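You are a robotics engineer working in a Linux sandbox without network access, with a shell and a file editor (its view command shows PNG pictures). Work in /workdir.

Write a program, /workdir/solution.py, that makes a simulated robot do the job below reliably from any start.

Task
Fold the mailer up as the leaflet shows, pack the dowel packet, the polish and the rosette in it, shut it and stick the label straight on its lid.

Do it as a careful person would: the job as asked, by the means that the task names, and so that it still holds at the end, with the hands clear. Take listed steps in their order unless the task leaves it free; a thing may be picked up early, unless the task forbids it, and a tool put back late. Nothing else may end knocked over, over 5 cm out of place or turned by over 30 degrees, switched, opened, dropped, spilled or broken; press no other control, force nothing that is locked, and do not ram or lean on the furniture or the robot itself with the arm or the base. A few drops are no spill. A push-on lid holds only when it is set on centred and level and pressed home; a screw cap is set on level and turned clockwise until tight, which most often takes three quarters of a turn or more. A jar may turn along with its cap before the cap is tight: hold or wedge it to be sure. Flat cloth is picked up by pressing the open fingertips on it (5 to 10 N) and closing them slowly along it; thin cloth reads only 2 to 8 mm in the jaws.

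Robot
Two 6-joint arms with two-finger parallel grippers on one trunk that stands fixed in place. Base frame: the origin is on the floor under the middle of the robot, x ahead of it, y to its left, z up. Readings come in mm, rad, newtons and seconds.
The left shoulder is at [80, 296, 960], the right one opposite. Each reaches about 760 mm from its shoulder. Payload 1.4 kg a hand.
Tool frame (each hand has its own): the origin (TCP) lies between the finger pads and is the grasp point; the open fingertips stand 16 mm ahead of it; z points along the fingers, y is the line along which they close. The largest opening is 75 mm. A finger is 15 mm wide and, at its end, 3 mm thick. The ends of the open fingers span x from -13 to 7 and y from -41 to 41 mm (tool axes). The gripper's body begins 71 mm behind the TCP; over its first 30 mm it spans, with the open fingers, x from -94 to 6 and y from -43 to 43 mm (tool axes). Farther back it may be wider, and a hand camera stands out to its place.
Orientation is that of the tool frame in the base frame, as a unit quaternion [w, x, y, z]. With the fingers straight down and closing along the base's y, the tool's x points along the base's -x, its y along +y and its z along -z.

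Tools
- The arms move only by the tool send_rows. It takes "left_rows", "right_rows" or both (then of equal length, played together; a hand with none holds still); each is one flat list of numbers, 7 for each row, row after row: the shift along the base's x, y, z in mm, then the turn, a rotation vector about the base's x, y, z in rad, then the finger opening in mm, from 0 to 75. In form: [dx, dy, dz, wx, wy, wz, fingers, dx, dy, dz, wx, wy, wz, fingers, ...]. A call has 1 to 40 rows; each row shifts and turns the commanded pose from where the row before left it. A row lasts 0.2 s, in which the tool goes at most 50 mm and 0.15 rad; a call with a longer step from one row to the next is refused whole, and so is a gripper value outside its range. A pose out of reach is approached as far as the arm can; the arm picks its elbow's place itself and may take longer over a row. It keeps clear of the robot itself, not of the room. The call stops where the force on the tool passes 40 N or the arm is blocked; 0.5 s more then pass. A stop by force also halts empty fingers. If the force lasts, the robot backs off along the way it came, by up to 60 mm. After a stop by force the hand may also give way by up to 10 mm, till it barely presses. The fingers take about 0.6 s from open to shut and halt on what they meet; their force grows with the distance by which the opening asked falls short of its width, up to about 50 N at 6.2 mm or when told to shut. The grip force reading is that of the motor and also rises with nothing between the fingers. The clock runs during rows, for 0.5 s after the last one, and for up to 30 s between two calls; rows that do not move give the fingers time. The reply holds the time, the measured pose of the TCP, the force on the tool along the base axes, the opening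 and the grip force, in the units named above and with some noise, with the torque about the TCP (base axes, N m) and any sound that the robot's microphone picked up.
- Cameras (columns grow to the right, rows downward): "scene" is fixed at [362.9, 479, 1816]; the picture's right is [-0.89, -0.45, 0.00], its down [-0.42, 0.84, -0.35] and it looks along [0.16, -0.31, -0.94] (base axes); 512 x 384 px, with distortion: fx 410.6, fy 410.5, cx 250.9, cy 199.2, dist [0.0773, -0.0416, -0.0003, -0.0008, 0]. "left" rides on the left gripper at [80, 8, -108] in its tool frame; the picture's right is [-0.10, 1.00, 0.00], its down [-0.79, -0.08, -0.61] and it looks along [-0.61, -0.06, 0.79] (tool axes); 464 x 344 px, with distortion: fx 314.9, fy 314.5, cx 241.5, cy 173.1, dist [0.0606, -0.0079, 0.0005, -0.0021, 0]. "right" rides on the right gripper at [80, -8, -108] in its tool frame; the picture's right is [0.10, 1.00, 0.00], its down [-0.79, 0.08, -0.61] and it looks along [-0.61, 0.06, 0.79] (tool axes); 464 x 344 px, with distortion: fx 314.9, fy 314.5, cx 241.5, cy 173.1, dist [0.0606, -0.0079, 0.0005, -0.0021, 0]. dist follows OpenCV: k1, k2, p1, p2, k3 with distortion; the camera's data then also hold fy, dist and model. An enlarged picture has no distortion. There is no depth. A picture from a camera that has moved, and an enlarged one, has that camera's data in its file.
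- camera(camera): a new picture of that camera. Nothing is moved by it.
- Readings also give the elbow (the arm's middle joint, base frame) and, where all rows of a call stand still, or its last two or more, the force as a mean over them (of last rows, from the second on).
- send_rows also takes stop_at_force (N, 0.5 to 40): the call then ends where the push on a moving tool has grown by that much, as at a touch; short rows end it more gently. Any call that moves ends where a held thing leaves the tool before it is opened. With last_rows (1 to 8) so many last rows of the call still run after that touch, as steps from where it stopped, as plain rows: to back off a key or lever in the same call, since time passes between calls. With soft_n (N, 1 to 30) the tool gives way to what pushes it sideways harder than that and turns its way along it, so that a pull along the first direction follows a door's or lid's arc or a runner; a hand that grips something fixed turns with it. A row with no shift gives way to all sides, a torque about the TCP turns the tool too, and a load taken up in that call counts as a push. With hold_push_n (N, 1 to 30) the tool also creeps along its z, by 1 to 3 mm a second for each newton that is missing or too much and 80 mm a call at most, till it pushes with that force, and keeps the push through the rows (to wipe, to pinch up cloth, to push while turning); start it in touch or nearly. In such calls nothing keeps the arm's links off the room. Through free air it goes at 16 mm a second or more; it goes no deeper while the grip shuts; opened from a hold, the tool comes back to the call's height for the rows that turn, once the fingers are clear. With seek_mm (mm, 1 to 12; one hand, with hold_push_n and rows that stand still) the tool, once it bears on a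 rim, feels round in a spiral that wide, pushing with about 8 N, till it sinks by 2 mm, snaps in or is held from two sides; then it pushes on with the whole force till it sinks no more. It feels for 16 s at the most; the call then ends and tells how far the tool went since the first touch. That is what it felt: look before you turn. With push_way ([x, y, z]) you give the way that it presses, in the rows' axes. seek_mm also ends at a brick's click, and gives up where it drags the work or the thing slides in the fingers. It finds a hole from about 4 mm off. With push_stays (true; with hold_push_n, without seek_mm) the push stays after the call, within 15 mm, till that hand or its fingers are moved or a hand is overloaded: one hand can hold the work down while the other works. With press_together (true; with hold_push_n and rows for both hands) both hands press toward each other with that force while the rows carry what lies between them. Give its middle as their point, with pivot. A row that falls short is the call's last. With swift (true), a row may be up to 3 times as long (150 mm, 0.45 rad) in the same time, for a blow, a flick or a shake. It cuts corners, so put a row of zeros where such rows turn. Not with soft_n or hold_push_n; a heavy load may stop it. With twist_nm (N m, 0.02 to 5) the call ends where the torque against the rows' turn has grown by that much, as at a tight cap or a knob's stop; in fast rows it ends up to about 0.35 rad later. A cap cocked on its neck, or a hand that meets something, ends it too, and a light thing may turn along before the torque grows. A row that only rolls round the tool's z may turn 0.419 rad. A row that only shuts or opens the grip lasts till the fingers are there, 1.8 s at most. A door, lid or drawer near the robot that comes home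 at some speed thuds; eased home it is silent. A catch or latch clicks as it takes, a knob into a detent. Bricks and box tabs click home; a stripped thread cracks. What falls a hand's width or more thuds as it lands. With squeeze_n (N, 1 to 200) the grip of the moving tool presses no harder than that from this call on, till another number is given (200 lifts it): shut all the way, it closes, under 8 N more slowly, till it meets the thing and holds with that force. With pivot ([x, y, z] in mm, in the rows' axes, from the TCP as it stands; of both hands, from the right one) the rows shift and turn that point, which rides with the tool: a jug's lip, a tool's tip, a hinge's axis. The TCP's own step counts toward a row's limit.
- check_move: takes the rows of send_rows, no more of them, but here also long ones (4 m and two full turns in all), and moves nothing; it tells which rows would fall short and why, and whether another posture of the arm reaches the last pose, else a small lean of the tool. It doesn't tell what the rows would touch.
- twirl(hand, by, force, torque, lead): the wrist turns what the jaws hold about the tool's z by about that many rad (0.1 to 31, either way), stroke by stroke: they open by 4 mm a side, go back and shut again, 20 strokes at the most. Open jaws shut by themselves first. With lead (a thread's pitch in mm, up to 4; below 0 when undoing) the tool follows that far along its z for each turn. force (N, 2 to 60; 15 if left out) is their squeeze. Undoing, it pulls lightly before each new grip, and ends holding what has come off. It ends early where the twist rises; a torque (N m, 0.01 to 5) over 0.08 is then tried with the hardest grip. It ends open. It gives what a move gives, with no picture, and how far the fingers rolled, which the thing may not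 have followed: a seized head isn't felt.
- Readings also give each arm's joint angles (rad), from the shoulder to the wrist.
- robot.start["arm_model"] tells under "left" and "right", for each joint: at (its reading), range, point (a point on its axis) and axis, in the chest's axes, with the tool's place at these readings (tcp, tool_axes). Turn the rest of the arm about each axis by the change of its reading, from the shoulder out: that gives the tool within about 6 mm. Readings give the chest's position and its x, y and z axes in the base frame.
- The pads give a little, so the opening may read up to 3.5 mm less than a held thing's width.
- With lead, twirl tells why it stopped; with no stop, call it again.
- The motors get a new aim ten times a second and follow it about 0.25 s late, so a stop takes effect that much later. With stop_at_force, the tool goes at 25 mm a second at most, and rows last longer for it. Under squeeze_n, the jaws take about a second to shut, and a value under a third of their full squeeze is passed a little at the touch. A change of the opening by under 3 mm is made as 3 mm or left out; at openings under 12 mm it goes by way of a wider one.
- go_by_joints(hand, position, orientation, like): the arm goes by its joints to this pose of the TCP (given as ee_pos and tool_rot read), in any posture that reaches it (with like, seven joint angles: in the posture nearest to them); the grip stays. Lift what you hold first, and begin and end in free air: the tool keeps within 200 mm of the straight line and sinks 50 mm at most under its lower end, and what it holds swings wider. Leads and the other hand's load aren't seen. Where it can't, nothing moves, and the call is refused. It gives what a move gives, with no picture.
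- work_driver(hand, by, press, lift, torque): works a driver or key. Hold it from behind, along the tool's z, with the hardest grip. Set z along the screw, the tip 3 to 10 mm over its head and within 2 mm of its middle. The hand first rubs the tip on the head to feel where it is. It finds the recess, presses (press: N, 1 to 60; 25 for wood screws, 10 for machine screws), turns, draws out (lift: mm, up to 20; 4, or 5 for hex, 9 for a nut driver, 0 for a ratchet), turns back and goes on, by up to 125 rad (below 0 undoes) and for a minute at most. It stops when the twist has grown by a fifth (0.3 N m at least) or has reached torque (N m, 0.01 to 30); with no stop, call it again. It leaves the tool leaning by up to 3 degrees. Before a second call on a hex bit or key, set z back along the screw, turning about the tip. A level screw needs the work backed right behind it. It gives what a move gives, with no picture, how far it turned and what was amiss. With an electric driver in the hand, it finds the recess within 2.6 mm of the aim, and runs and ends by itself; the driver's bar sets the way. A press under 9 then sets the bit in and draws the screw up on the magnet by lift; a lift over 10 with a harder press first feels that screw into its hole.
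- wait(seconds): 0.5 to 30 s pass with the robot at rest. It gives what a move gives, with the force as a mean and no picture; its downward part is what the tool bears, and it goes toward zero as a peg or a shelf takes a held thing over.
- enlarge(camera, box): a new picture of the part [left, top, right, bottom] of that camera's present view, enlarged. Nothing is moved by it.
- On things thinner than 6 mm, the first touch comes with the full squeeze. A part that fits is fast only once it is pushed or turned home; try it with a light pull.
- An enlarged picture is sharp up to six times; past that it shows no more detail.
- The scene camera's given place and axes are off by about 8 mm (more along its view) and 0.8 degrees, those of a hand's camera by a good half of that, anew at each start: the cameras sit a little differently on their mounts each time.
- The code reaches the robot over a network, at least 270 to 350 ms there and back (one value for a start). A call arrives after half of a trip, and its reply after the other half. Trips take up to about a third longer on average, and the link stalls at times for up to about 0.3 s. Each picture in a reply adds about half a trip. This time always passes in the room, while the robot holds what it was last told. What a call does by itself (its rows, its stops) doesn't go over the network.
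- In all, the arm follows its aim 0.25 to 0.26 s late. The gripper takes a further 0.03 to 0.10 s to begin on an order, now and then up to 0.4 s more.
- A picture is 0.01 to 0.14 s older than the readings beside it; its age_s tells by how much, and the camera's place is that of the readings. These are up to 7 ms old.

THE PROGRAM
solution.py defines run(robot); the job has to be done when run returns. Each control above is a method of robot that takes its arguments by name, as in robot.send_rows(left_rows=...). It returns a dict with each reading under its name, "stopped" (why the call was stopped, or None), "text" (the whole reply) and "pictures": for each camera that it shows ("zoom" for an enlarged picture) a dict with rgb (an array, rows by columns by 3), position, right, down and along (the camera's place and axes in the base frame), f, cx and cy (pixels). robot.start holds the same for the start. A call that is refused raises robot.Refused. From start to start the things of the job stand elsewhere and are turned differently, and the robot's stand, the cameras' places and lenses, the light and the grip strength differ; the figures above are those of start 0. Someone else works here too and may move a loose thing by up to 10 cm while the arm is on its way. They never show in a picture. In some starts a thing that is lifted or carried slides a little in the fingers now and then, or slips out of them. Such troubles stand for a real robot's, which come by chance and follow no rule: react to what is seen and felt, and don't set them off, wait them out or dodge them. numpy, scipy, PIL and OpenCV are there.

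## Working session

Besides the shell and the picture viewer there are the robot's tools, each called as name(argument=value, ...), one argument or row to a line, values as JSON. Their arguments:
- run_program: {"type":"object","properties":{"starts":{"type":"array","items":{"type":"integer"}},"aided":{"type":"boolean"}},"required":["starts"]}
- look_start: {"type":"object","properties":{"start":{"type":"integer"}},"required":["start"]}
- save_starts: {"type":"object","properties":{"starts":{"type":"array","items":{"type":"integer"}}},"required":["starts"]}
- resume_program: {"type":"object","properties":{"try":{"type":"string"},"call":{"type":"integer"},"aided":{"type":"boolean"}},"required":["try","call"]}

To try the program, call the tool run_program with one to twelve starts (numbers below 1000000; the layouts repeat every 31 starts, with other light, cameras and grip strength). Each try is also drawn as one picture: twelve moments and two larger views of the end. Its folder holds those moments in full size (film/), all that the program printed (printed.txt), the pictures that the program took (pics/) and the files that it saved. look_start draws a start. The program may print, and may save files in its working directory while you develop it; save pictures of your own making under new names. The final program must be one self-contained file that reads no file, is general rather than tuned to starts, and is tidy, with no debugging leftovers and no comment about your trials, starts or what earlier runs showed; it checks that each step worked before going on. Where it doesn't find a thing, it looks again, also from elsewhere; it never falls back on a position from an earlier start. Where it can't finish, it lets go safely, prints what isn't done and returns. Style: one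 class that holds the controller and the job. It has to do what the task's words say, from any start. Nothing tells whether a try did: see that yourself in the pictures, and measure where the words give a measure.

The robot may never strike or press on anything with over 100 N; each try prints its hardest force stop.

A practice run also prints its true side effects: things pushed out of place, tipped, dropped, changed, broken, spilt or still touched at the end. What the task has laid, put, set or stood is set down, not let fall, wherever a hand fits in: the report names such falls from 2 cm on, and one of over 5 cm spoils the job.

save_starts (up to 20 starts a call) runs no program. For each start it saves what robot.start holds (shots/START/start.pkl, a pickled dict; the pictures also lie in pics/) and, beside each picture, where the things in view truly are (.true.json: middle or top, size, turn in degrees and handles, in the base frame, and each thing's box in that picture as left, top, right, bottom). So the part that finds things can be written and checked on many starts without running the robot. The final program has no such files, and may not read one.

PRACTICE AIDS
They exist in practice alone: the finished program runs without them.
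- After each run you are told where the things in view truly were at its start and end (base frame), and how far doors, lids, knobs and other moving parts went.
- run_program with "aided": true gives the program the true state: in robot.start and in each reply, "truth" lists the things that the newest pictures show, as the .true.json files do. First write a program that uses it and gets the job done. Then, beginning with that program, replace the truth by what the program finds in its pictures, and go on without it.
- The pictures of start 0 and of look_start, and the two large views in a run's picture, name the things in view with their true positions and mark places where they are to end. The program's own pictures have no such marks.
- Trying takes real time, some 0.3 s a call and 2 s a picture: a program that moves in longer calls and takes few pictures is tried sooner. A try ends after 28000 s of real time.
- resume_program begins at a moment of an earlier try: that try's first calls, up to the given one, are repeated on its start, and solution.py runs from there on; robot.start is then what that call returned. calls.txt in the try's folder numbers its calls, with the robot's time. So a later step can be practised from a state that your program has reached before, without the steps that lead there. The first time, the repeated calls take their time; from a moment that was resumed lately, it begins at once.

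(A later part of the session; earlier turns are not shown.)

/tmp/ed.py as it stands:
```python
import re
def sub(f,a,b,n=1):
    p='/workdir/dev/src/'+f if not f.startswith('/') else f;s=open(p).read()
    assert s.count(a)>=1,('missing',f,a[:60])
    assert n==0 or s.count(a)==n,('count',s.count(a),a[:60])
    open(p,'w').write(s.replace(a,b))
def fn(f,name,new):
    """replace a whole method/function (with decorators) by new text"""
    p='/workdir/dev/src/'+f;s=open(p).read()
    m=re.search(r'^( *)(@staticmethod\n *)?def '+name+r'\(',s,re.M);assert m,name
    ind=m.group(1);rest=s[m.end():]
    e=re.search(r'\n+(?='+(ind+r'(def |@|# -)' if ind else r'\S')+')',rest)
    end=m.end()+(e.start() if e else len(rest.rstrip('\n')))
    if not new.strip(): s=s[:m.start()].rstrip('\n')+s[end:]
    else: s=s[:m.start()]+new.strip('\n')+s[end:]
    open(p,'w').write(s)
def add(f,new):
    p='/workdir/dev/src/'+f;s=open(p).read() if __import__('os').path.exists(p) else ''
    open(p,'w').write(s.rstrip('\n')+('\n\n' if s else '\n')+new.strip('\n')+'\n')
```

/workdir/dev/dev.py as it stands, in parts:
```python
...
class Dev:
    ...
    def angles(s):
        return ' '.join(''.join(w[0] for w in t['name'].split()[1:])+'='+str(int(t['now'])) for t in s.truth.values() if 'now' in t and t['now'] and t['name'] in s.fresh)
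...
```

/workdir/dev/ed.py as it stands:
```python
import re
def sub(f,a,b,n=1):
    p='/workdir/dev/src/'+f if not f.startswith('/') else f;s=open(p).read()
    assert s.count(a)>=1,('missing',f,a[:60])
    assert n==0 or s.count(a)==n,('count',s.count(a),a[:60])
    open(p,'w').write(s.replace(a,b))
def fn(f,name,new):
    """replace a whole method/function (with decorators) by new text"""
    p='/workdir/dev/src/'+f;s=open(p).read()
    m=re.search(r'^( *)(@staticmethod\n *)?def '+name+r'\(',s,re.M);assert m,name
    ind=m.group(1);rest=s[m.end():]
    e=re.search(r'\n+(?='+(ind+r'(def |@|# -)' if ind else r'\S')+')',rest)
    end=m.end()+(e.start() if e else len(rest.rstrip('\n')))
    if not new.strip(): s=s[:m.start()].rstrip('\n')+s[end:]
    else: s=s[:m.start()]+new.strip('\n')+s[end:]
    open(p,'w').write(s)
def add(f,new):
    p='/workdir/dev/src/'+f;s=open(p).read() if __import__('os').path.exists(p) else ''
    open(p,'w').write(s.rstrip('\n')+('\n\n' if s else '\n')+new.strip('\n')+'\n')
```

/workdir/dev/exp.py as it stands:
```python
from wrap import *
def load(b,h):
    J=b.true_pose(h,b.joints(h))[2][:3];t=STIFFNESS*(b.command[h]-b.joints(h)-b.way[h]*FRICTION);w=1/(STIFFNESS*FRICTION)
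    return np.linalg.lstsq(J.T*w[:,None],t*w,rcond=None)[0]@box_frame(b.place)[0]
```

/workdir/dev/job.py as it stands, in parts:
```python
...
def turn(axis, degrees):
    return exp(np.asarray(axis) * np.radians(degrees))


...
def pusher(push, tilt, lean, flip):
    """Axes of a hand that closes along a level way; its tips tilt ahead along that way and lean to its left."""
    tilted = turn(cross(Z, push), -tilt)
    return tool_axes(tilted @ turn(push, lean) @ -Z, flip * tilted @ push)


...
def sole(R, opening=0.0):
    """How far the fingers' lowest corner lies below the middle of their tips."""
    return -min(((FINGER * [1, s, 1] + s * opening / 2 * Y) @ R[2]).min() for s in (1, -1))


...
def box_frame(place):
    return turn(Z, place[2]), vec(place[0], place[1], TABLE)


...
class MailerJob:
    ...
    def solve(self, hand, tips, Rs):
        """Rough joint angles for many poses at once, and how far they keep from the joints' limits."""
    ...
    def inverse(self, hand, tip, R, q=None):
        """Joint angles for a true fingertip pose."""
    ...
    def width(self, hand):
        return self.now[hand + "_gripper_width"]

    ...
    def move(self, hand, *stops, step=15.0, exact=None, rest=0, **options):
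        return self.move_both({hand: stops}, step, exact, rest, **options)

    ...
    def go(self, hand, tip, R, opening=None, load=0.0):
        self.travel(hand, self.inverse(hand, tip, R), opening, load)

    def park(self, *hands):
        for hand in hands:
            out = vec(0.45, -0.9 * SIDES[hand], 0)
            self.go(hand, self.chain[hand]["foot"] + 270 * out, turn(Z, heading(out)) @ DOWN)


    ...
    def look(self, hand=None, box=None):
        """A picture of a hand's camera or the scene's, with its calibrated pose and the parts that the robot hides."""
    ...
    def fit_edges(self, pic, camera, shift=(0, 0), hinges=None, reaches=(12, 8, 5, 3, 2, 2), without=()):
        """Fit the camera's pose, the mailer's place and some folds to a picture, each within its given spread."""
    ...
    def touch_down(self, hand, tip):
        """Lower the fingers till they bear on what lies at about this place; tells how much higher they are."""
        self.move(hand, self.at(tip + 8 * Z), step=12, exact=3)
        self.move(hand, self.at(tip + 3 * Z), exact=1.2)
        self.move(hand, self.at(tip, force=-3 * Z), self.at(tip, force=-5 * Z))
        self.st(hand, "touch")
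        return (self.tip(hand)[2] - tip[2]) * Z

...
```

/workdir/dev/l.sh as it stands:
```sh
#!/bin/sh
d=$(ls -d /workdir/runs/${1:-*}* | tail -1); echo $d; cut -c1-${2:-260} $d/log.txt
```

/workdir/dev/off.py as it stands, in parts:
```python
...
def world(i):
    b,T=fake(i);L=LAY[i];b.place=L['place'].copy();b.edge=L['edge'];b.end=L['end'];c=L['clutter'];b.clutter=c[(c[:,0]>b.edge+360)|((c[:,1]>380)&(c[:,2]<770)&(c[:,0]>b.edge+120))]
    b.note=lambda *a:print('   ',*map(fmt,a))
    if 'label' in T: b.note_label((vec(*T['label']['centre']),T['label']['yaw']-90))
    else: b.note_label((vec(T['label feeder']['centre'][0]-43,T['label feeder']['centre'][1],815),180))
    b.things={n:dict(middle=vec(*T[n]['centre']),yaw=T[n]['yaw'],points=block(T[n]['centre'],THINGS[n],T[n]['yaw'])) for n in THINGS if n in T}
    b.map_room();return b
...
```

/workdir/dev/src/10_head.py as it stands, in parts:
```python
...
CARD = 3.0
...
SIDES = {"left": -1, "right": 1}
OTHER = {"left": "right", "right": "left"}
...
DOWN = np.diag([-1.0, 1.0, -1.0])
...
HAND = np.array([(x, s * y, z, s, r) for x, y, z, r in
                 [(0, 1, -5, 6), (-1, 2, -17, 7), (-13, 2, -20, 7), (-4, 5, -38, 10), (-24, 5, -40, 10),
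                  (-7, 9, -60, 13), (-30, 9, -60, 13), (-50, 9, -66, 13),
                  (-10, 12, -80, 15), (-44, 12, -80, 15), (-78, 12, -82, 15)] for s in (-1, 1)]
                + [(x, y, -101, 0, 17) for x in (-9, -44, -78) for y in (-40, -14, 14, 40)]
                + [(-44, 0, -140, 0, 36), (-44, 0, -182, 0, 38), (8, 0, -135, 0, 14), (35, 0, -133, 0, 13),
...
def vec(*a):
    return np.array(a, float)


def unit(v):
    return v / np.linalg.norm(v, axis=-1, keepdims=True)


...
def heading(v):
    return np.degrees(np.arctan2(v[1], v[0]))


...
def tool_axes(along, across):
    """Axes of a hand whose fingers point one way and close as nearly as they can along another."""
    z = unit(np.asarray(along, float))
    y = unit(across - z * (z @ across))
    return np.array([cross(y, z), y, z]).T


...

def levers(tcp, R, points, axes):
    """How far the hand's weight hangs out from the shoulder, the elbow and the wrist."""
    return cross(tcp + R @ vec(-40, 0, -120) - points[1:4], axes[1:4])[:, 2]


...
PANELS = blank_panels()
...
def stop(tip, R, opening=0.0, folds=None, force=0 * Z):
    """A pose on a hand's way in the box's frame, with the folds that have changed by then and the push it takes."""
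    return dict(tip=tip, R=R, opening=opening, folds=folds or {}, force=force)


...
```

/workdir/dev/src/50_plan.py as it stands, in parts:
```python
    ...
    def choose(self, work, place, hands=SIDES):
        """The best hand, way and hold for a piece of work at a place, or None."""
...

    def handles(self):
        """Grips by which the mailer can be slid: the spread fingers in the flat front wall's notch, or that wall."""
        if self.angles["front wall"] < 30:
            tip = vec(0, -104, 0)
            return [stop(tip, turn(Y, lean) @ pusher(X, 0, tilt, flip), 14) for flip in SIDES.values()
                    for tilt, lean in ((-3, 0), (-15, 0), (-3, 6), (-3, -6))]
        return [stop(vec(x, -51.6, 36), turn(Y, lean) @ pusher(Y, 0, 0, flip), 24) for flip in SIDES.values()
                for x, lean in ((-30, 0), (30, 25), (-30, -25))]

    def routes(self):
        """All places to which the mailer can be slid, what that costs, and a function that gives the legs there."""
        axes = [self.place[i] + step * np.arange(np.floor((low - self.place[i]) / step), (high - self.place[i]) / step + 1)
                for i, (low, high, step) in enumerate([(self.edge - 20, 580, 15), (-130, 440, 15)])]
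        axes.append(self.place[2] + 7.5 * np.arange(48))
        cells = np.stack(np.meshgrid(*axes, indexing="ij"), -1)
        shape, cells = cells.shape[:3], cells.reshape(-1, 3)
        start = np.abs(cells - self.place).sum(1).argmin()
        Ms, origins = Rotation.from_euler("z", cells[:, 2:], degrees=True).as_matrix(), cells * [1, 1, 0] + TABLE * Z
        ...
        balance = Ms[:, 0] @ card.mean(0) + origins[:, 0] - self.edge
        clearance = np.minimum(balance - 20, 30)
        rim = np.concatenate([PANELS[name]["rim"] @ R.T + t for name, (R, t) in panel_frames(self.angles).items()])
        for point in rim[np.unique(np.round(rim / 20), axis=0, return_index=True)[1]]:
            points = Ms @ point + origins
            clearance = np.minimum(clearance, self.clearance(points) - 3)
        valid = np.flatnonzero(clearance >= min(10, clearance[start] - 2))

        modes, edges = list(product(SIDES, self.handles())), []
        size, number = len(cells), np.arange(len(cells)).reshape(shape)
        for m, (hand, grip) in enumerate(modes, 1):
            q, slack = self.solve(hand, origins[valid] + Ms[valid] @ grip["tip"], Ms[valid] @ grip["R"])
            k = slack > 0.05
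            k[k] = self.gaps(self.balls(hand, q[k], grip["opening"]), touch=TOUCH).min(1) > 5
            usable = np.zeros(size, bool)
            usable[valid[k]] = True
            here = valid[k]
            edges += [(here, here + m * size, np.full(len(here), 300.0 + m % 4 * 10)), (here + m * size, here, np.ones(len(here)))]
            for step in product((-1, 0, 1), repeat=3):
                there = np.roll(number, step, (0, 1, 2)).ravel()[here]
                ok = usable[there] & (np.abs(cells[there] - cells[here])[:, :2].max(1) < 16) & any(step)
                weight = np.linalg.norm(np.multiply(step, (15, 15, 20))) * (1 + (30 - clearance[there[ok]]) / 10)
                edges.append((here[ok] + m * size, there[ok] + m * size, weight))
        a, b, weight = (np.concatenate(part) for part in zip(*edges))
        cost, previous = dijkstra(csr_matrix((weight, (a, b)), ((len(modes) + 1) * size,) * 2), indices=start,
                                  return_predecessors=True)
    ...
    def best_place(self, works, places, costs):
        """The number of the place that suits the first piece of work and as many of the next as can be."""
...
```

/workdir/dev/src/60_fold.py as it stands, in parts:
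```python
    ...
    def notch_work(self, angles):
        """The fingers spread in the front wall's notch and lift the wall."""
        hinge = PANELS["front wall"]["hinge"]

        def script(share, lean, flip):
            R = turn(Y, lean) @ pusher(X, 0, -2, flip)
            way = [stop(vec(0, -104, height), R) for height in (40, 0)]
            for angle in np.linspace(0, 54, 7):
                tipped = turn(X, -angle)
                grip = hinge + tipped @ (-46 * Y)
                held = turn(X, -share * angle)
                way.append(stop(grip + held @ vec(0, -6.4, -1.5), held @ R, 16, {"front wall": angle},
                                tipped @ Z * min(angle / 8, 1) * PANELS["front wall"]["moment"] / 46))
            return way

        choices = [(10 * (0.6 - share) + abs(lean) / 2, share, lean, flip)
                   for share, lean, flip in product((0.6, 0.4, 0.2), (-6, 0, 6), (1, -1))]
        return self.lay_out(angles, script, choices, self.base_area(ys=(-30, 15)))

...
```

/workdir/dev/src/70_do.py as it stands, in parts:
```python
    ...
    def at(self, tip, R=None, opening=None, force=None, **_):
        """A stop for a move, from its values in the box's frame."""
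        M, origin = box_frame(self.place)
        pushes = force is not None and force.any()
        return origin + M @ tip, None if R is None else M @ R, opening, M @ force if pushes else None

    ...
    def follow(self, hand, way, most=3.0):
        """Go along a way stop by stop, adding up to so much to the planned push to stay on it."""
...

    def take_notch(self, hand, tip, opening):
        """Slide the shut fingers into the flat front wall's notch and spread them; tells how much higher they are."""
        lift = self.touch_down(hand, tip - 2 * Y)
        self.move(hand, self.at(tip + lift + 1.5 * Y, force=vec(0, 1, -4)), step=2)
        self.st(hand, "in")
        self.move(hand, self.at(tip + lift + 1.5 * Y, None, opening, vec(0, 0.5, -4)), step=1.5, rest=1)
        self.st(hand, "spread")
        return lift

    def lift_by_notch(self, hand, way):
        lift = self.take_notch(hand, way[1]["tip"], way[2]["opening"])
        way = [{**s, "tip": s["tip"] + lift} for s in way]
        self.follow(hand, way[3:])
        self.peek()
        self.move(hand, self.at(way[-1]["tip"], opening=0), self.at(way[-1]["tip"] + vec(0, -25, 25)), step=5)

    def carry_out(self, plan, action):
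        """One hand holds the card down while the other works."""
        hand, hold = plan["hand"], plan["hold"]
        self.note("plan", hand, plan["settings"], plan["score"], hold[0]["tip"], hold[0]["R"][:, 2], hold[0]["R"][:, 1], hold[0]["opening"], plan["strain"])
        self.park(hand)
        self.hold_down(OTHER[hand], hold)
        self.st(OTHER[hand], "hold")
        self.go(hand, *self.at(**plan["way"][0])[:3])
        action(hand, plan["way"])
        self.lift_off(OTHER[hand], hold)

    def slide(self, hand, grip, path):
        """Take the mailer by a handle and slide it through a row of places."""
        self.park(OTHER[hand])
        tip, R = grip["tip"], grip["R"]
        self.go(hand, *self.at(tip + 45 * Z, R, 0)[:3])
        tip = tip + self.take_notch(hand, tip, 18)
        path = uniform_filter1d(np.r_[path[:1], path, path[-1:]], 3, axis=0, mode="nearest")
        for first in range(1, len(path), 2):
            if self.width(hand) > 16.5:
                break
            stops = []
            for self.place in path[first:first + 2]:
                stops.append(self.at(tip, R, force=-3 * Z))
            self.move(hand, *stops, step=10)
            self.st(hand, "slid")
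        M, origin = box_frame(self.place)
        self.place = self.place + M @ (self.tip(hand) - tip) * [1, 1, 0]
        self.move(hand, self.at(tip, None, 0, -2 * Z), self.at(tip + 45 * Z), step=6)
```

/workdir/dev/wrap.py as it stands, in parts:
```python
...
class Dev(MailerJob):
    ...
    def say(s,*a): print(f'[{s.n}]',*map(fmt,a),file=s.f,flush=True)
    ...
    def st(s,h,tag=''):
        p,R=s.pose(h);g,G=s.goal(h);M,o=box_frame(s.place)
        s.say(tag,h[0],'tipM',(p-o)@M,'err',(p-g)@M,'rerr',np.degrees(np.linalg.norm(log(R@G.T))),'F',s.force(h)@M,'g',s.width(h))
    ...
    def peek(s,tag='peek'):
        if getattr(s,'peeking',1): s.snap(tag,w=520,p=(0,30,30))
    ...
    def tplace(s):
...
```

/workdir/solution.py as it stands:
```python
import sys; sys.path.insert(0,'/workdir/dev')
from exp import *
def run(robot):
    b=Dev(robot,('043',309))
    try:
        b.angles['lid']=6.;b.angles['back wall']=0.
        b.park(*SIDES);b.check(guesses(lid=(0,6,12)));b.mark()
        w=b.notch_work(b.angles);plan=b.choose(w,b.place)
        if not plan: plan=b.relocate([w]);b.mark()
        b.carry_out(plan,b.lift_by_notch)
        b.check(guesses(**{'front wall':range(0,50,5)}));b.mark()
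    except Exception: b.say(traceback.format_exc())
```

```bash
cd /workdir/runs; for r in 005 006 008 009 032 033 034; do echo "== $r"; cat $r*/solution.py | cut -c1-180 | tail -n 14; cat $r*/log.txt $r*/printed.txt 2>/dev/null| grep -v TEXT | cut -c1-160 | tail -n 8; done
```

```text
== 005
    m=b.truth['mailer'];c=np.array(m['centre']);R=Rz(b.truth['mailer inside']['yaw'])
    for i,p in enumerate([(-130,-30),(130,-30),(0,-30),(-70,90),(70,90),(-60,200),(60,200)]):
        b.zoom(c+R@A(*p,0),230,f'b{i}')
    b.zoom(c+R@A(0,60,0),560,'ball')
    # gripper profiles, seen from the scene camera
    cam=robot.start['pictures']['scene']['position']
    p=A(520,200,1000);v=(p-cam)/np.linalg.norm(p-cam)
    z=A(1,0,0);z-=v*(z@v);z/=np.linalg.norm(z)
    R1=np.array([v*-1,np.cross(z,-v),z]).T
    b.mv('left',(p,Ry(-45)@DOWN),(p,R1 if R1[2,0]<0 else R1@Rz(180)));b.st('left')
    for k,(a,g) in enumerate([(0,75),(0,0),(90,0),(90,75),(45,75)]):
        b.mv('left',(p,(R1 if R1[2,0]<0 else R1@Rz(180))@Rz(a),g,4));b.st('left')
        b.zoom(b.pos('left')+b.rot('left')@A(-15,0,-70),260,f'g{k}')
        if k<2:b.pic('left',f'h{k}')
[9]  l p [523.4, 199.4, 1003.0] err [3.4, -0.6, 3.0] rerr [2.7, 4.1, -1.6] F [0.1, 0.3, 0.6] g 75.0
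[10]  l p [522.9, 200.2, 1008.6] err [2.9, 0.2, 8.6] rerr [2.0, 2.7, -1.3] F [0.4, -0.6, 0.2] g 75.0
[13]  l p [522.7, 199.9, 1008.7] err [2.7, -0.1, 8.7] rerr [2.1, 2.6, -1.5] F [1.0, 0.4, 0.8] g 0.0
[16]  l p [519.7, 202.0, 1000.8] err [-0.3, 2.0, 0.8] rerr [-0.5, 2.7, 2.0] F [-1.6, 1.9, 0.9] g 0.0
[18]  l p [519.6, 203.0, 1002.2] err [-0.4, 3.0, 2.2] rerr [1.0, 3.1, 2.8] F [-0.9, 1.1, 1.4] g 75.0
[20]  l p [521.1, 199.6, 998.0] err [1.1, -0.4, -2.0] rerr [2.8, 3.8, 2.4] F [0.7, -0.8, -1.3] g 75.0
== 006
    def W(p,R,g=None,n=1):
        R=M@R;return (c+M@A(*p)-16*R[:,2],R,g,n)
    def snap(n,p=(-90,0,20)):
        b.zoom(c+M@A(*p),330,n);b.log(n,b.angles())
    RH=Ry(35)@D
    b.go(right=[W((30,0,120),RH,0),W((10,0,30),RH,0)],left=[W((-230,0,100),Ry(-25)@D,0),W((-230,0,30),Ry(-25)@D,0)])
    b.st('right');b.st('left')
    for z in (10,0,-10,-20):
        b.go(right=[W((10,0,z),RH,0,3)],left=[W((-230,0,max(z,-8)),Ry(-25)@D,0,3)]);b.st('right');b.st('left')
    b.pic('left','h0');snap('s0');b.mark()
    for i,p in enumerate([(-205,0,-6),(-190,0,-4),(-185,0,10),(-175,0,25),(-150,0,40),(-120,0,50)]):
        b.go(left=[W(p,Ry(-25)@D,0,4)]);b.st('left');snap(f's{i+1}')
        if i in(1,3):b.pic('left',f'h{i}')
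    b.go(left=[W((-220,0,100),Ry(-25)@D,0,4)]);snap('s7')
[14] s3 {'liw': 0, 'lwt': 0, 'lfe': 0, 'low': 0, 'lbe': 0, 'llw': 0, 'fw': 0, 'rfe': 0, 'row': 0, 'rwt': 0, 'riw': 0}
[15]  l p [400.9, 334.3, 768.8] err [-2.9, 5.5, -10.7] rerr [0.7, 0.7, -0.2] F [1.6, 1.9, -0.8] g 0.0
[16] s4 {'liw': 0, 'lwt': 0, 'lfe': 0, 'low': 0, 'lbe': 0, 'llw': 0, 'fw': 0, 'rfe': 0, 'row': 0, 'rwt': 0, 'riw': 0}
[18]  l p [404.7, 309.8, 781.6] err [-7.7, 4.5, -12.9] rerr [0.3, 1.6, -0.3] F [-0.2, 0.1, -1.8] g 0.0
[19] s5 {'liw': 0, 'lwt': 0, 'lfe': 0, 'low': 0, 'lbe': 0, 'llw': 0, 'fw': 0, 'rfe': 0, 'row': 0, 'rwt': 0, 'riw': 0}
[20]  l p [414.1, 280.8, 790.5] err [-8.5, 3.7, -14.0] rerr [0.1, 1.9, -0.5] F [-0.2, -0.3, -1.9] g 0.0
[21] s6 {'liw': 0, 'lwt': 0, 'lfe': 0, 'low': 0, 'lbe': 0, 'llw': 0, 'fw': 0, 'rfe': 0, 'row': 0, 'rwt': 0, 'riw': 0}
[23] s7 {'liw': 0, 'lwt': 0, 'lfe': 0, 'low': 0, 'lbe': 0, 'llw': 0, 'fw': 0, 'rfe': 0, 'row': 0, 'rwt': 0, 'riw': 0, 'rbe': 0}
== 008
        b.move(h,(park[h],DOWN),step=40)
    b.mark('cal')
    D=rz(90)@DOWN
    for h,x in(('left',-40),('right',40)):
        R=D if h=='left' else rz(45)@ry(15)@rz(-45)@rz(40)@D
        b.move(h,b.W((x,-20,100),R,0),step=40);b.st(h)
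        for z in(20,8,5,4,3,2,1,0,-2,-5):
            n=b.n;b.move(h,b.W((x,-20,z)),step=8);b.st(h,z)
            if z>=3:b.settle([h],.7);b.st(h,f'  {b.n-n}')
        for F in(5,10,15):
            b.move(h,b.W((x,-20,3),F=(0,0,-F)),rest=2);b.st(h,F);b.say(np.degrees(b.command[h]-b.joints(h)),b.true_pose(h,b.aim[h])[2].T@np.r_[b.now[h+'_wrist_force'],1000*np.array
        b.hsnap(h,'h'+h);pic=b.look(h);f=b.fit_flat(pic,b.places[-1]);
        if f:b.say('seen tip',f['at']+f['R']@pic['R'].T@(b.pose(h)[0]-pic['at']),f['hits'])
        b.move(h,b.W((x,-20,100)),(park[h],DOWN),step=40)
    return self.move_both({hand: stops}, step, exact, rest, **options)
           ~~~~~~~~~~~~~~^^^^^^^^^^^^^^^^^^^^^^^^^^^^^^^^^^^^^^^^^^^^^
  File "/workdir/dev/base.py", line 281, in move_both
    paths = {hand: self.trace(hand, way, step) for hand, way in stops.items()}
                   ~~~~~~~~~~^^^^^^^^^^^^^^^^^
  File "/workdir/dev/base.py", line 272, in trace
    raise Failure(f"the {hand} hand cannot reach {np.round(p1)}")
base.Failure: the right hand cannot reach [411.  53. 840.]
== 009
    for h in HANDS:
        t=time.time();c=b.survey(h,10);b.say(h,c,len(b.sightings),time.time()-t,b.places[0],np.degrees(b.fix[h][:6]),b.fix[h][6:9],np.degrees(b.fix[h][9:12]),b.fix[h][12:15],np.deg
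        b.hop(h,park[h],DOWN)
    b.mark('cal')
    D=rz(90)@DOWN
    p=b.W((40,-20,3))[0];R=b.radial('right',p,25,0)
    b.hop('right',p+[0,0,100],R,0);b.move('right',(p+[0,0,10],));b.move('right',(p,),step=5);b.move('right',(p,None,None,vec(0,0,-10)),rest=1);b.st('right')
    R=ry(-15)@D
    b.hop('left',*b.W((-208,-25,80),R,0));b.move('left',b.W((-208,-25,10)));b.move('left',b.W((-208,-25,3)),step=4,exact=1.2);b.st('left');b.mark('pre')
    b.move('left',b.W((-208,-25,0)),step=4);b.st('left');b.hsnap('left','h0')
    b.move('left',b.W((-196,-25,0)),step=3);b.st('left');b.hsnap('left','h1')
    b.move('left',b.W((-194,-25,8)),step=3);b.st('left');b.hsnap('left','h2')
    b.move('left',b.W((-188,-25,18)),step=3);b.st('left');b.hsnap('left','h3')
    b.move('left',b.W((-170,-25,25)),step=5);b.st('left');b.hsnap('left','h4');b.snap('s4',(-100,0,20))
[58] h1 
[59]  l tipM [-202.0, -26.6, 2.0] err [-8.0, -1.6, -6.0] rerr 0.6 F [-3.1, 3.5, 0.1] g 0.0
[60] h2 low=0
[61]  l tipM [-201.3, -26.5, 12.1] err [-13.3, -1.5, -5.9] rerr 1.1 F [-4.8, 2.0, 0.0] g 0.0
[62] h3 low=3 liw=1 lwt=2
[63]  l tipM [-198.5, -26.4, 19.5] err [-28.5, -1.4, -5.5] rerr 3.6 F [-7.0, 2.4, 0.0] g 0.0
[64] h4 low=3 liw=6 lwt=6
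[65] s4 low=3 liw=6 lwt=6
== 032
    def Fo(): t=b.force(h)@M;return vec(t@push,t@cross(Z,push),t[2])
    z=T()[2];b.say('---',name,tilt,F,'z',z,b.force(h)[2])
    b.move(h,P(-5,z),P(0,z,force=-1.5*Z),*[P(0,z,force=F*u*push-1.5*Z) for u in(.3,.6,.8,1)],step=3,rest=1);b.say('pre',T(),Fo())
    for a in np.arange(0,top+1,top/4):
        b.move(h,P(L*(1-cos(a)),z+L*sin(a),force=F*(push*cos(a)-Z*sin(a))+extra*a/top*(push*sin(a)+Z*cos(a))),step=4,rest=1);t=T();b.say('lift',a,t,Fo())
        if t[0]>L*(1-cos(a))+15: break
    b.look(h);b.say(b.tang())
    t=T();b.move(h,P(t[0],t[2]),P(-12,t[2]+5),step=6);b.snap('rest',edge,300);b.mark()
def run(robot):
    b=Dev(robot,('026',55));h='left'
    b.move('right',b.at(vec(50,35,3),force=-20*Z),rest=1);b.st('right')
    scoop(b,h,vec(-202,-25,0),X,109,3,3.5,28,'side')
    b.lift_off(h)
    scoop(b,h,vec(-135.5,-72,0),X,46,3,3.5,36,'ear')
[85] lift 0.0 [1.2, -1.1, -0.1] [-4.5, -0.7, 0.9]
[86] lift 9.0 [2.4, -1.0, 4.9] [-3.6, -1.0, -1.3]
[87] lift 18.0 [3.5, -1.1, 11.0] [-3.4, 0.0, -1.4]
[88] lift 27.0 [5.9, -1.6, 17.7] [-4.7, 0.2, -0.9]
[89] lift 36.0 [9.5, -1.4, 25.1] [-4.6, -0.5, 1.4]
[90] lfe=32 low=0 lwt=0
[92] rest lfe=11 low=0 lwt=0 | in ([456.0, 92.0, 743.0], -107.0)
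[92] MARK  t 218.7
== 033
        if ok: b.move(h,b.at(p+vec(0,2,z+14)),step=4)
        b.move(h,(None,None,0),rest=2);b.lift_off(h);b.look(h);b.say('rest',b.tang());b.mark()
        if ok: break
    p=vec(-202-7.5,0,0);R=pusher(Y,0,0,-1)
    for flip in (-1,1):
        try:
            R=pusher(Y,0,0,flip);b.inverse(h,*b.at(p,R)[:2]);b.say('flip',flip,R[:,0]);break
        except Failure: pass
    z=touch(b,h,p-2*X,R,26)
    b.move(h,b.at(p+z*Z,force=1.5*X-.5*Z),rest=1);b.st(h,'against')
    b.move(h,b.at(p+z*Z,opening=13,force=1.5*X-.5*Z),rest=3);b.st(h,'pinch');b.say('grip',b.now[h+'_grip_force']);b.look(h,[170,110,310,215])
    for a in (8,16,24,32,40):
        b.move(h,b.at(p+vec(109*(1-cos(a)),0,z+109*sin(a)),force=vec(sin(a),0,cos(a))*a/30),step=4,rest=1);b.st(h,a)
    b.look(h);b.say(b.tang());b.mark()
[129] grip 0.3
[131] 8 l tipM [-206.5, -1.0, 15.2] err [2.0, -1.0, -0.8] rerr 0.4 F [-0.4, 0.8, -1.7] g 13.0
[132] 16 l tipM [-202.3, -2.4, 29.1] err [3.0, -2.4, -1.8] rerr 0.6 F [-0.0, 0.4, -0.6] g 13.0
[133] 24 l tipM [-196.8, -1.8, 43.9] err [3.3, -1.8, -1.3] rerr 0.7 F [-0.8, -0.4, -0.9] g 13.0
[134] 32 l tipM [-187.3, -1.8, 58.3] err [5.7, -1.8, -0.2] rerr 1.0 F [-0.4, 0.9, -1.3] g 13.0
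[135] 40 l tipM [-177.4, 0.4, 73.0] err [6.6, 0.4, 2.1] rerr 1.1 F [-0.2, 0.7, -1.5] g 13.0
[136] rfe=0 fw=0 row=0 rwt=0 riw=0 rbe=1 low=1 lwt=0 liw=0 l=0
[136] MARK  t 288.6
== 034
import sys; sys.path.insert(0,'/workdir/dev')
from exp import *
def run(robot):
    b=Dev(robot,('026',55));h='left';M=box_frame(b.place)[0];name='front wall'
    R=M.T@b.goal('right')[1];b.say('holder z',R[:,2]*100)
    b.lift_off('right');b.hold_down('right',vec(55,-5,3),R);b.move('right',b.at(vec(55,-5,3),force=-25*Z),rest=1);b.st('right')
    p=vec(0,-103.8-7+6,0);R=pusher(X,0,-3,-1)
    z=touch(b,h,p,R,0)
    b.move(h,b.at(p+(z-1)*Z,opening=10),b.at(p+(z-1)*Z,opening=14),b.at(p+(z-1)*Z,opening=18),rest=3);b.st(h,'spread')
    for a in (8,16,24,32,40,32,24,16):
        b.move(h,b.at(p+vec(0,47*(1-cos(a)),z+47*sin(a)),force=min(a/5,2+a/12)*vec(0,sin(a),cos(a))),step=4,rest=1);b.look(h);b.say(a,b.tip(h),'load',load(b,h),'F',b.force(h)@M,b.w
    b.move(h,b.at(p+vec(0,2,z+13)),step=4)
    b.move(h,(None,None,0),rest=2);b.lift_off(h);b.look(h);b.say('rest',b.tang());b.mark()
[78] 24 [1.0, -104.8, 17.6] load [0.0, 1.9, 5.7] F [-0.3, -1.1, -1.2] 17.4 
[80] 32 [2.6, -81.3, 34.3] load [0.1, 0.4, 0.4] F [-0.6, -0.8, -0.9] 17.4 
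[82] 40 [3.6, -69.9, 40.6] load [-0.0, 0.3, 0.0] F [-1.0, -3.2, -0.2] 17.4 
[84] 32 [2.3, -77.4, 35.8] load [0.4, -0.0, -0.5] F [0.3, 0.2, 0.2] 17.4 
[86] 24 [2.1, -88.6, 28.1] load [-0.6, 0.2, -0.0] F [-0.3, 0.5, 0.9] 17.4 
[88] 16 [0.8, -94.4, 21.6] load [-0.3, -0.1, -0.6] F [1.3, 0.3, 0.9] 17.4 
[92] rest 
[92] MARK  t 213.8
```

```bash
cd /workdir/dev; cat > ../solution.py <<'E'
import sys; sys.path.insert(0,'/workdir/dev')
from exp import *
def run(robot):
    b=Dev(robot,('044',314));h='right'
    try:
        def tr(tag):
            b.look(h);b.st(h,tag);b.say(b.tplace())
        tip=vec(0,-10,3);R=pusher(X,0,0,1)
        try: b.inverse(h,*b.at(tip,R)[:2])
        except Failure: R=pusher(X,0,0,-1)
        b.go(h,*b.at(tip+40*Z,R,62)[:3]);b.touch_down(h,tip);tr('down')
        for F in (4,8,15):
            for d,a in ((vec(0,-25,0),0),(vec(0,-25,0),20),(vec(0,0,0),0)):
                p=b.tip(h)*[1,1,0]+3*Z
                b.move(h,b.at(tip+d,turn(Z,a)@R,force=-F*Z+.4*F*(tip+d-p)/25),step=5,rest=1);tr((F,d[1],a))
    except Exception: b.say(traceback.format_exc())
E
```

```text
(no output)
```

resume_program(
  try="044_start20",
  call=314,
  aided=true,
)

```text
start 20: the program ran to its end; ended at 796 s after 0 calls; force stops 0; side effects: none; picture: runs/045_start20/film.png
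truly, at the start (base frame, mm): mailer middle [453.0, 93.0, 741.0], turned -108.0 degrees; dowel packet middle [427.0, -198.0, 750.0], turned 113.0 degrees; mailer inside top [456.0, 92.0, 743.0], turned -108.0 degrees; polish middle [323.0, -365.0, 749.0], turned -75.0 degrees; rosette middle [418.0, -281.0, 749.0], turned 3.0 degrees; label middle [587.0, -159.0, 815.0], turned -59.0 degrees; mailer right front ear middle [346.0, 10.0, 741.0], turned to -0.0 degrees (shut 90.0, open 0.0); mailer front wall middle [378.0, 117.0, 741.0], turned to 0.0 degrees (shut 90.0, open 0.0); mailer right outer wall middle [416.0, -21.0, 741.0], turned to -0.0 degrees (shut 90.0, open 0.0); mailer right wall top middle [407.0, -49.0, 741.0], turned to -0.0 degrees (shut 90.0, open 0.0); mailer right inner wall middle [398.0, -77.0, 741.0], turned to 0.0 degrees (shut 90.0, open 0.0); mailer left front ear middle [413.0, 224.0, 741.0], turned to -0.0 degrees (shut 90.0, open 0.0); mailer right back ear middle [492.0, -37.0, 741.0], turned to 0.0 degrees (shut 90.0, open 0.0); mailer back wall middle [527.0, 70.0, 741.0], turned to -0.0 degrees (shut 90.0, open 0.0); mailer left outer wall middle [489.0, 208.0, 741.0], turned to -0.0 degrees (shut 90.0, open 0.0); label feeder middle [624.0, -137.0, 777.0], turned -59.0 degrees
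truly, at the end (base frame, mm): mailer middle [474.0, 80.0, 742.0], turned -20.0 degrees; dowel packet middle [427.0, -198.0, 750.0], turned 113.0 degrees; mailer inside top [475.0, 84.0, 743.0], turned -20.0 degrees; polish middle [323.0, -365.0, 749.0], turned -75.0 degrees; rosette middle [418.0, -281.0, 749.0], turned 3.0 degrees; label middle [587.0, -159.0, 815.0], turned -59.0 degrees; glide packet middle [500.0, 390.0, 750.0], turned -86.0 degrees; mailer left lid wing middle [433.0, 261.0, 747.0], turned to -0.0 degrees (shut 90.0, open 0.0); mailer tuck flap middle [553.0, 293.0, 755.0], turned to 0.6 degrees (shut 90.0, open 0.0); mailer lid middle [527.0, 225.0, 747.0], turned to 6.2 degrees (shut 90.0, open 0.0); mailer left back ear middle [395.0, 191.0, 742.0], turned to 0.0 degrees (shut 90.0, open 0.0); mailer back wall middle [501.0, 154.0, 742.0], turned to -0.0 degrees (shut 90.0, open 0.0); mailer right lid wing middle [623.0, 191.0, 747.0], turned to 0.0 degrees (shut 90.0, open 0.0); mailer left outer wall middle [361.0, 122.0, 742.0], turned to -0.0 degrees (shut 90.0, open 0.0); mailer left wall top middle [333.0, 132.0, 742.0], turned to 0.0 degrees (shut 90.0, open 0.0); mailer left inner wall middle [306.0, 143.0, 742.0], turned to 0.0 degrees (shut 90.0, open 0.0)
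truly, parts that move: mailer right front ear turns from 90 (shut) to 0 (open) degrees: -0 at the start, -0 to -0 on the way, -0 at the end; mailer front wall turns from 90 (shut) to 0 (open) degrees: 0 at the start, 0 to 0 on the way, -0 at the end; mailer right outer wall turns from 90 (shut) to 0 (open) degrees: -0 at the start, -0 to -0 on the way, -0 at the end; mailer right wall top turns from 90 (shut) to 0 (open) degrees: -0 at the start, -0 to -0 on the way, -0 at the end; mailer right inner wall turns from 90 (shut) to 0 (open) degrees: 0 at the start, 0 to 0 on the way, 0 at the end; mailer left front ear turns from 90 (shut) to 0 (open) degrees: -0 at the start, -0 to 0.1 on the way, 0.1 at the end; mailer right back ear turns from 90 (shut) to 0 (open) degrees: 0 at the start, 0 to 0.1 on the way, 0.1 at the end; mailer back wall turns from 90 (shut) to 0 (open) degrees: -0 at the start, -0 to -0 on the way, -0 at the end
```

```bash
cd /workdir/dev; sh l.sh
```

```text
/workdir/runs/045_start20
[314] Traceback (most recent call last):
  File "solution.py", line 11, in run
    b.go(h,*b.at(tip+40*Z,R,62)[:3]);b.touch_down(h,tip);tr('down')
    ~~~~^^^^^^^^^^^^^^^^^^^^^^^^^^^^
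  File "/workdir/dev/job.py", line 682, in go
    self.travel(hand, self.inverse(hand, tip, R), opening, load)
                      ~~~~~~~~~~~~^^^^^^^^^^^^^^
  File "/workdir/dev/job.py", line 478, in inverse
    raise Failure(f"the {hand} hand cannot reach {np.round(tip)}")
job.Failure: the right hand cannot reach [469.  67. 783.]
```

```bash
cd /workdir/dev; python3 - <<'E'
s=open('../solution.py').read()
a=s.index("        tip=vec(0,-10,3)");c=s.index("        b.go(h")
s=s[:a]+'''        tip=vec(0,-10,3);M,o=box_frame(b.place)
        Rs=np.array([turn(Z,a)@turn(Y,l)@DOWN for a in range(0,360,15) for l in (-25,25)])
        sl=np.minimum(b.solve(h,o+M@tip+0*Rs[:,0],M@Rs)[1],b.solve(h,o+M@tip+0*Rs[:,0],M@turn(Z,20)@Rs)[1]);R=Rs[sl.argmax()];b.say(sl.max()*100,R);tip[2]+=sole(R)
'''+s[c:]
open('../solution.py','w').write(s)
E
```

```text
(no output)
```

resume_program(
  try="044_start20",
  call=314,
  aided=true,
)

```text
start 20: the program ran to its end; ended at 849 s after 25 calls; force stops 0; side effects: sp mailer is still touched; picture: runs/046_start20/film.png
truly, at the start (base frame, mm): mailer middle [453.0, 93.0, 741.0], turned -108.0 degrees; dowel packet middle [427.0, -198.0, 750.0], turned 113.0 degrees; mailer inside top [456.0, 92.0, 743.0], turned -108.0 degrees; polish middle [323.0, -365.0, 749.0], turned -75.0 degrees; rosette middle [418.0, -281.0, 749.0], turned 3.0 degrees; label middle [587.0, -159.0, 815.0], turned -59.0 degrees; mailer right front ear middle [346.0, 10.0, 741.0], turned to -0.0 degrees (shut 90.0, open 0.0); mailer front wall middle [378.0, 117.0, 741.0], turned to 0.0 degrees (shut 90.0, open 0.0); mailer right outer wall middle [416.0, -21.0, 741.0], turned to -0.0 degrees (shut 90.0, open 0.0);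 mailer right wall top middle [407.0, -49.0, 741.0], turned to -0.0 degrees (shut 90.0, open 0.0); mailer right inner wall middle [398.0, -77.0, 741.0], turned to 0.0 degrees (shut 90.0, open 0.0); mailer left front ear middle [413.0, 224.0, 741.0], turned to -0.0 degrees (shut 90.0, open 0.0); mailer right back ear middle [492.0, -37.0, 741.0], turned to 0.0 degrees (shut 90.0, open 0.0); mailer back wall middle [527.0, 70.0, 741.0], turned to -0.0 degrees (shut 90.0, open 0.0); mailer left outer wall middle [489.0, 208.0, 741.0], turned to -0.0 degrees (shut 90.0, open 0.0); label feeder middle [624.0, -137.0, 777.0], turned -59.0 degrees
truly, at the end (base frame, mm): mailer middle [474.0, 77.0, 741.0], turned -18.0 degrees; mailer inside top [475.0, 80.0, 743.0], turned -18.0 degrees; label middle [587.0, -159.0, 815.0], turned -59.0 degrees; mailer front wall middle [450.0, 3.0, 742.0], turned to 0.1 degrees (shut 90.0, open 0.0); mailer back wall middle [498.0, 151.0, 742.0], turned to 0.0 degrees (shut 90.0, open 0.0); glide packet middle [500.0, 390.0, 750.0], turned -86.0 degrees; mailer left outer wall middle [359.0, 114.0, 742.0], turned to 0.0 degrees (shut 90.0, open 0.0); mailer left front ear middle [343.0, 39.0, 742.0], turned to 0.1 degrees (shut 90.0, open 0.0); mailer right outer wall middle [588.0, 40.0, 742.0], turned to 0.2 degrees (shut 90.0, open 0.0); mailer right front ear middle [557.0, -31.0, 742.0], turned to 0.1 degrees (shut 90.0, open 0.0); mailer tuck flap middle [544.0, 292.0, 757.0], turned to 0.6 degrees (shut 90.0, open 0.0); mailer left lid wing middle [425.0, 255.0, 748.0], turned to -0.0 degrees (shut 90.0, open 0.0); mailer left back ear middle [391.0, 184.0, 742.0], turned to 0.1 degrees (shut 90.0, open 0.0); mailer left wall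 top middle [331.0, 123.0, 742.0], turned to -0.0 degrees (shut 90.0, open 0.0); mailer right back ear middle [604.0, 115.0, 742.0], turned to 0.1 degrees (shut 90.0, open 0.0); mailer right wall top middle [616.0, 30.0, 742.0], turned to 0.3 degrees (shut 90.0, open 0.0)
truly, parts that move: mailer right front ear turns from 90 (shut) to 0 (open) degrees: -0 at the start, -0 to 0.1 on the way, 0.1 at the end; mailer front wall turns from 90 (shut) to 0 (open) degrees: 0 at the start, 0 to 0.1 on the way, 0.1 at the end; mailer right outer wall turns from 90 (shut) to 0 (open) degrees: -0 at the start, -0 to 0.3 on the way, 0.2 at the end; mailer right wall top turns from 90 (shut) to 0 (open) degrees: -0 at the start, -0 to 0.3 on the way, 0.3 at the end; mailer right inner wall turns from 90 (shut) to 0 (open) degrees: 0 at the start, 0 to 0 on the way, 0 at the end; mailer left front ear turns from 90 (shut) to 0 (open) degrees: -0 at the start, -0 to 0.1 on the way, 0.1 at the end; mailer right back ear turns from 90 (shut) to 0 (open) degrees: 0 at the start, 0 to 0.1 on the way, 0.1 at the end; mailer back wall turns from 90 (shut) to 0 (open) degrees: -0 at the start, -0 to -0 on the way, 0 at the end
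```

```bash
cd /workdir/dev; sh l.sh
```

```text
/workdir/runs/046_start20
[314] 70.4 [[-0.5, -0.9, 0.2], [-0.8, 0.5, 0.4], [-0.4, 0.0, -0.9]]
[320] touch r tipM [0.7, -10.9, 4.0] err [0.7, -0.9, -1.9] rerr 0.4 F [-0.2, 2.2, 7.1] g 62.0
[321] down r tipM [0.7, -10.9, 4.0] err [0.7, -0.9, -1.9] rerr 0.4 F [-0.2, 2.2, 7.1] g 62.0
[321] (([475.0, 84.0, 743.0], -20.0), ([474.0, 81.0, 741.0], -20.0))
[323] (4, np.float64(-25.0), 0) r tipM [-0.0, -35.2, 5.6] err [-0.0, -0.2, -0.4] rerr 0.3 F [0.3, 4.0, 3.2] g 62.0
[323] (([470.0, 66.0, 743.0], -21.0), ([469.0, 63.0, 742.0], -21.0))
[325] (4, np.float64(-25.0), 20) r tipM [-5.4, -43.7, 4.9] err [-5.4, -8.7, -1.1] rerr 2.4 F [-2.9, -3.4, 7.0] g 62.0
[325] (([470.0, 66.0, 743.0], -21.0), ([469.0, 63.0, 741.0], -21.0))
[327] (4, np.float64(0.0), 0) r tipM [1.9, -6.6, 5.4] err [1.9, 3.4, -0.5] rerr 0.9 F [-1.8, -3.8, 3.8] g 62.0
[327] (([481.0, 81.0, 743.0], -23.0), ([479.0, 78.0, 741.0], -23.0))
[329] (8, np.float64(-25.0), 0) r tipM [-2.8, -40.8, 3.2] err [-2.8, -5.8, -2.8] rerr 1.4 F [0.4, 4.8, 5.5] g 62.0
[329] (([466.0, 60.0, 743.0], -20.0), ([465.0, 57.0, 741.0], -20.0))
[331] (8, np.float64(-25.0), 20) r tipM [-7.0, -46.9, 3.2] err [-7.0, -11.9, -2.8] rerr 3.1 F [-3.7, -3.9, 10.9] g 61.7
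[331] (([466.0, 60.0, 743.0], -20.0), ([465.0, 57.0, 741.0], -20.0))
[333] (8, np.float64(0.0), 0) r tipM [3.6, 1.1, 5.2] err [3.6, 11.1, -0.8] rerr 2.4 F [-0.5, -4.3, 4.7] g 62.0
[333] (([486.0, 88.0, 743.0], -25.0), ([484.0, 84.0, 741.0], -25.0))
[335] (15, np.float64(-25.0), 0) r tipM [-9.3, -61.0, -2.6] err [-9.3, -26.0, -8.5] rerr 5.7 F [-0.5, 6.5, 14.0] g 62.0
[335] (([460.0, 53.0, 743.0], -19.0), ([458.0, 49.0, 741.0], -19.0))
[337] (15, np.float64(-25.0), 20) r tipM [3.1, -28.7, 2.6] err [3.1, 6.3, -3.3] rerr 1.8 F [-2.5, -3.8, 11.0] g 62.0
[337] (([472.0, 70.0, 743.0], -13.0), ([471.0, 66.0, 741.0], -13.0))
[339] (15, np.float64(0.0), 0) r tipM [-2.6, -15.1, 1.8] err [-2.6, -5.1, -4.2] rerr 2.3 F [1.0, -6.4, 14.6] g 62.0
[339] (([475.0, 80.0, 743.0], -18.0), ([474.0, 77.0, 741.0], -18.0))
```

```bash
cd /workdir/dev; cat > /tmp/e1.py <<'E'
from ed import *
sub('10_head.py','def levers(','''def reaching(foot, tips):
    """Axes of a hand that leans out from its arm's foot as suits the reach to these places."""
    out = (tips - foot)[..., :2]
    tilt = np.interp(np.linalg.norm(out, axis=-1), (250, 450, 680), (0, -22, -52))
    return Rotation.from_euler("ZY", np.stack([heading(out.T), tilt], -1), degrees=True).as_matrix() @ DOWN


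def levers(''')
fn('50_plan.py','handles','''
    def handles(self):
        """Grips by which the mailer can be slid: a press on its base, the raised front wall's notch, or that wall."""
        angle = self.angles["front wall"]
        if angle < 14:
            return [stop(vec(0, y, CARD + 3), None) for y in (0, -75)]
        if angle < 60:
            notch = PANELS["front wall"]["hinge"] + turn(X, -angle) @ vec(0, -46.5, 0)
            return [stop(notch + R @ vec(-7, 0, 8), R, 17) for roll, pitch in product((0, -16, 16), (-18, 0, 18))
                    for R in [turn(Y, roll) @ turn(X, pitch) @ tool_axes(-Z, X)]]
        return [stop(vec(x, -51.6, 36), turn(Y, lean) @ pusher(Y, 0, 0, flip), 24) for flip in SIDES.values()
                for x, lean in ((-30, 0), (30, 25), (-30, -25))]

    def handle_pose(self, hand, grip, Ms, origins):
        tips = origins + Ms @ grip["tip"]
        return tips, reaching(self.chain[hand]["foot"], tips) if grip["R"] is None else Ms @ grip["R"]
''')
sub('50_plan.py','''            q, slack = self.solve(hand, origins[valid] + Ms[valid] @ grip["tip"], Ms[valid] @ grip["R"])
            k = slack > 0.05
''','''            q, slack = self.solve(hand, *self.handle_pose(hand, grip, Ms[valid], origins[valid]))
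            k = (slack > 0.08) & ((grip["R"] is not None) | (cells[valid, 2] == cells[start, 2]))
            k &= (grip["R"] is not None) | (origins[valid, 0] + Ms[valid, 0] @ grip["tip"] > self.edge + 15)
''')
sub('50_plan.py','300.0 + m % 4 * 10','300.0 + m')
sub('50_plan.py','''        modes, edges = list(product(SIDES, self.handles())), []
''','''        tree, edges = cKDTree(card), []
        modes = [(hand, grip) for hand, grip in product(SIDES, self.handles())
                 if grip["R"] is None or (tree.query(grip["tip"] + HAND[22:, :3] @ grip["R"].T)[0] > HAND[22:, 4] + 6).all()]
''')
fn('70_do.py','slide','''
    def slide(self, hand, grip, path):
        """Take the mailer by a handle and slide it through a row of places."""
        def pose(place):
            return self.handle_pose(hand, grip, *box_frame(place))

        self.park(OTHER[hand])
        tip, R = pose(self.place)
        pressed, spread = grip["R"] is None, 0 < grip["opening"] < 20
        free, held = (0, grip["opening"]) if spread else (grip["opening"], 0)
        self.go(hand, tip - 45 * R[:, 2], R, free)
        self.refine(hand)
        path = uniform_filter1d(np.r_[[self.place], path[1:], path[-1:]], 3, axis=0, mode="nearest")
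        self.move(hand, pose(self.place), step=12, exact=None if pressed else 1.2)
        self.move(hand, (*pose(self.place), held, -6 * Z if pressed else None), rest=1)
        self.st(hand, "taken")
        for first in range(1, len(path), 4):
            if spread and self.width(hand) > held - 0.6 or not spread and not pressed and self.width(hand) < 0.8:
                break
            stops = []
            for place in path[first:first + 4]:
                ahead = unit(pose(place)[0] - pose(self.place)[0] + 1e-6)
                stops.append((*pose(place), held, 3 * ahead - 6 * Z if pressed else None))
                self.place = place
            self.move(hand, *stops, step=10)
            self.st(hand, "slid")
        tip, R = self.pose(hand)
        self.place = self.place + (tip - pose(self.place)[0]) * [1, 1, 0]
        self.move(hand, (tip, None, free), rest=1)
        self.move(hand, (tip - 45 * R[:, 2],))
''')
add('45_inspect.py','''
    def refine(self, hand):
        """Correct the mailer's place with the camera of the hand that is about to work on it."""
        fit = self.fit_edges(self.look(hand), (0.3, 0.0015), (3, 1), reaches=(14, 9, 6, 4, 3, 2))
        if fit is not None and fit["hit"].mean() > 0.5:
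            self.note("refine", fit["place"] - self.place, fit["hit"].mean() * 100, len(fit["hit"]), fit["spread"][6:9])
            self.place = fit["place"]
''')
sub('70_do.py','''        action(hand, plan["way"])''','''        self.refine(hand)
        action(hand, plan["way"])''')
fn('70_do.py','take_notch','')
fn('70_do.py','lift_by_notch','''
    def lift_by_notch(self, hand, way):
        tip = way[1]["tip"] + self.touch_down(hand, way[1]["tip"])
        self.look(hand, (170, 110, 310, 215))
        self.move(hand, self.at(tip, None, way[2]["opening"], vec(0, 1.5, -4)), step=3, rest=2)
        self.st(hand, "spread")
        self.look(hand, (170, 110, 310, 215))
        lift = (self.tip(hand)[2] - way[1]["tip"][2]) * Z
        way = [{**s, "tip": s["tip"] + lift} for s in way]
        self.follow(hand, way[3:])
        self.look(hand, (170, 110, 310, 215))
        self.peek()
        self.move(hand, *(self.at(**{**s, "force": None}) for s in way[-2:4:-1]))
        self.move(hand, (None, None, 0), rest=1)
        self.move(hand, self.at(self.tip(hand) + vec(0, -25, 25)))
''')
sub('60_fold.py','''            R = turn(Y, lean) @ pusher(X, 0, -2, flip)
            way = [stop(vec(0, -104, height), R) for height in (40, 0)]''','''            R = pusher(X, 0, lean, flip)
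            way = [stop(vec(0, -105, height), R) for height in (40, 0)]''')
sub('60_fold.py','held @ R, 16,','held @ R, 18,')
sub('60_fold.py','(10 * (0.6 - share) + abs(lean) / 2, share, lean, flip)','(10 * (0.6 - share) + abs(lean) / 3, share, lean, flip)')
sub('60_fold.py','product((0.6, 0.4, 0.2), (-6, 0, 6), (1, -1))]','product((0.6, 0.4, 0.2), (-2, -8, -15), (1, -1))]')
E
PYTHONPATH=. python3 /tmp/e1.py && sh build.sh; cat > /tmp/t4.py <<'E'
import sys; sys.path.insert(0,'/workdir/dev')
from off import *
print(tool_axes(-Z,X), pusher(X,0,-15,1)[:,2])
def show(p): return(p and (p['hand'],p['settings'],round(p['score'],1),p['hold'][0]['tip'].round(),p['hold'][0]['R'][:,2].round(2),p['hold'][0]['opening'],p['strain'].round(2)))
w=None
for i in range(31):
    b=world(i);b.note=lambda *a:0;w=w or b.notch_work(b.angles);p=b.choose(w,b.place);s=f'{i} {b.place.round()} edge {b.edge:.0f} {p and round(p["score"],1)}'
    if not p or p['score']<0:
        places,costs,fl=b.routes();k=b.best_place([w],places,costs)
        s+=f' -> {len(places)} '+(f'{places[k].round()} {costs[k]:.0f} {show(b.choose(w,places[k]))}' if k is not None else 'NONE')
    print(s)
E
python3 /tmp/t4.py 2>&1 | sed 's/np.float64//g;s/array//g' | tail -42
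```

```text
[[ 0.  1. -0.]
 [ 1.  0. -0.]
 [ 0.  0. -1.]] [ 0.         -0.25881905 -0.96592583]
0 [442. 272. -89.] edge 351 None -> 134 NONE
1 [ 379.  299. -122.] edge 240 None -> 39 NONE
2 [449. 173.  31.] edge 296 None -> 142 NONE
3 [ 510.  268. -115.] edge 247 None -> 82 NONE
4 [358. 164. -81.] edge 251 None -> 60 NONE
5 [376. 270. 148.] edge 234 None -> 133 NONE
6 [479. 314. -74.] edge 346 None -> 178 NONE
7 [378. 279. -87.] edge 292 None -> 106 NONE
8 [ 457.  168. -176.] edge 298 None -> 93 NONE
9 [ 497.  270. -110.] edge 349 None -> 113 NONE
10 [402. 280.  -7.] edge 190 None -> 10 NONE
11 [ 466.   89. -127.] edge 185 None -> 56 NONE
12 [ 434.  270. -122.] edge 280 None -> 79 NONE
13 [466. 158. -70.] edge 349 None -> 112 NONE
14 [ 464.  343. -102.] edge 345 None -> 72 NONE
15 [434. 345. 154.] edge 299 None -> 109 NONE
16 [ 445.  209. -136.] edge 196 None -> 25 NONE
17 [521. 286. -86.] edge 399 None -> 145 NONE
18 [450. 153. -80.] edge 291 None -> 82 NONE
19 [ 458.  162. -101.] edge 295 None -> 82 NONE
20 [ 452.   93. -108.] edge 244 None -> 84 NONE
21 [497. 197. -72.] edge 344 None -> 119 NONE
22 [505. 170. 159.] edge 301 None -> 104 NONE
23 [ 414.  219. -105.] edge 242 None -> 94 NONE
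24 [480. 202. -91.] edge 394 None -> 149 NONE
25 [488. 314.  68.] edge 262 None -> 63 NONE
26 [459. 131. -45.] edge 294 None -> 49 NONE
27 [386. 337. -83.] edge 240 None -> 52 NONE
28 [395. 268. -82.] edge 292 None -> 116 NONE
29 [ 415.  227. -104.] edge 243 None -> 54 NONE
30 [463. 231. -93.] edge 297 None -> 100 NONE
```

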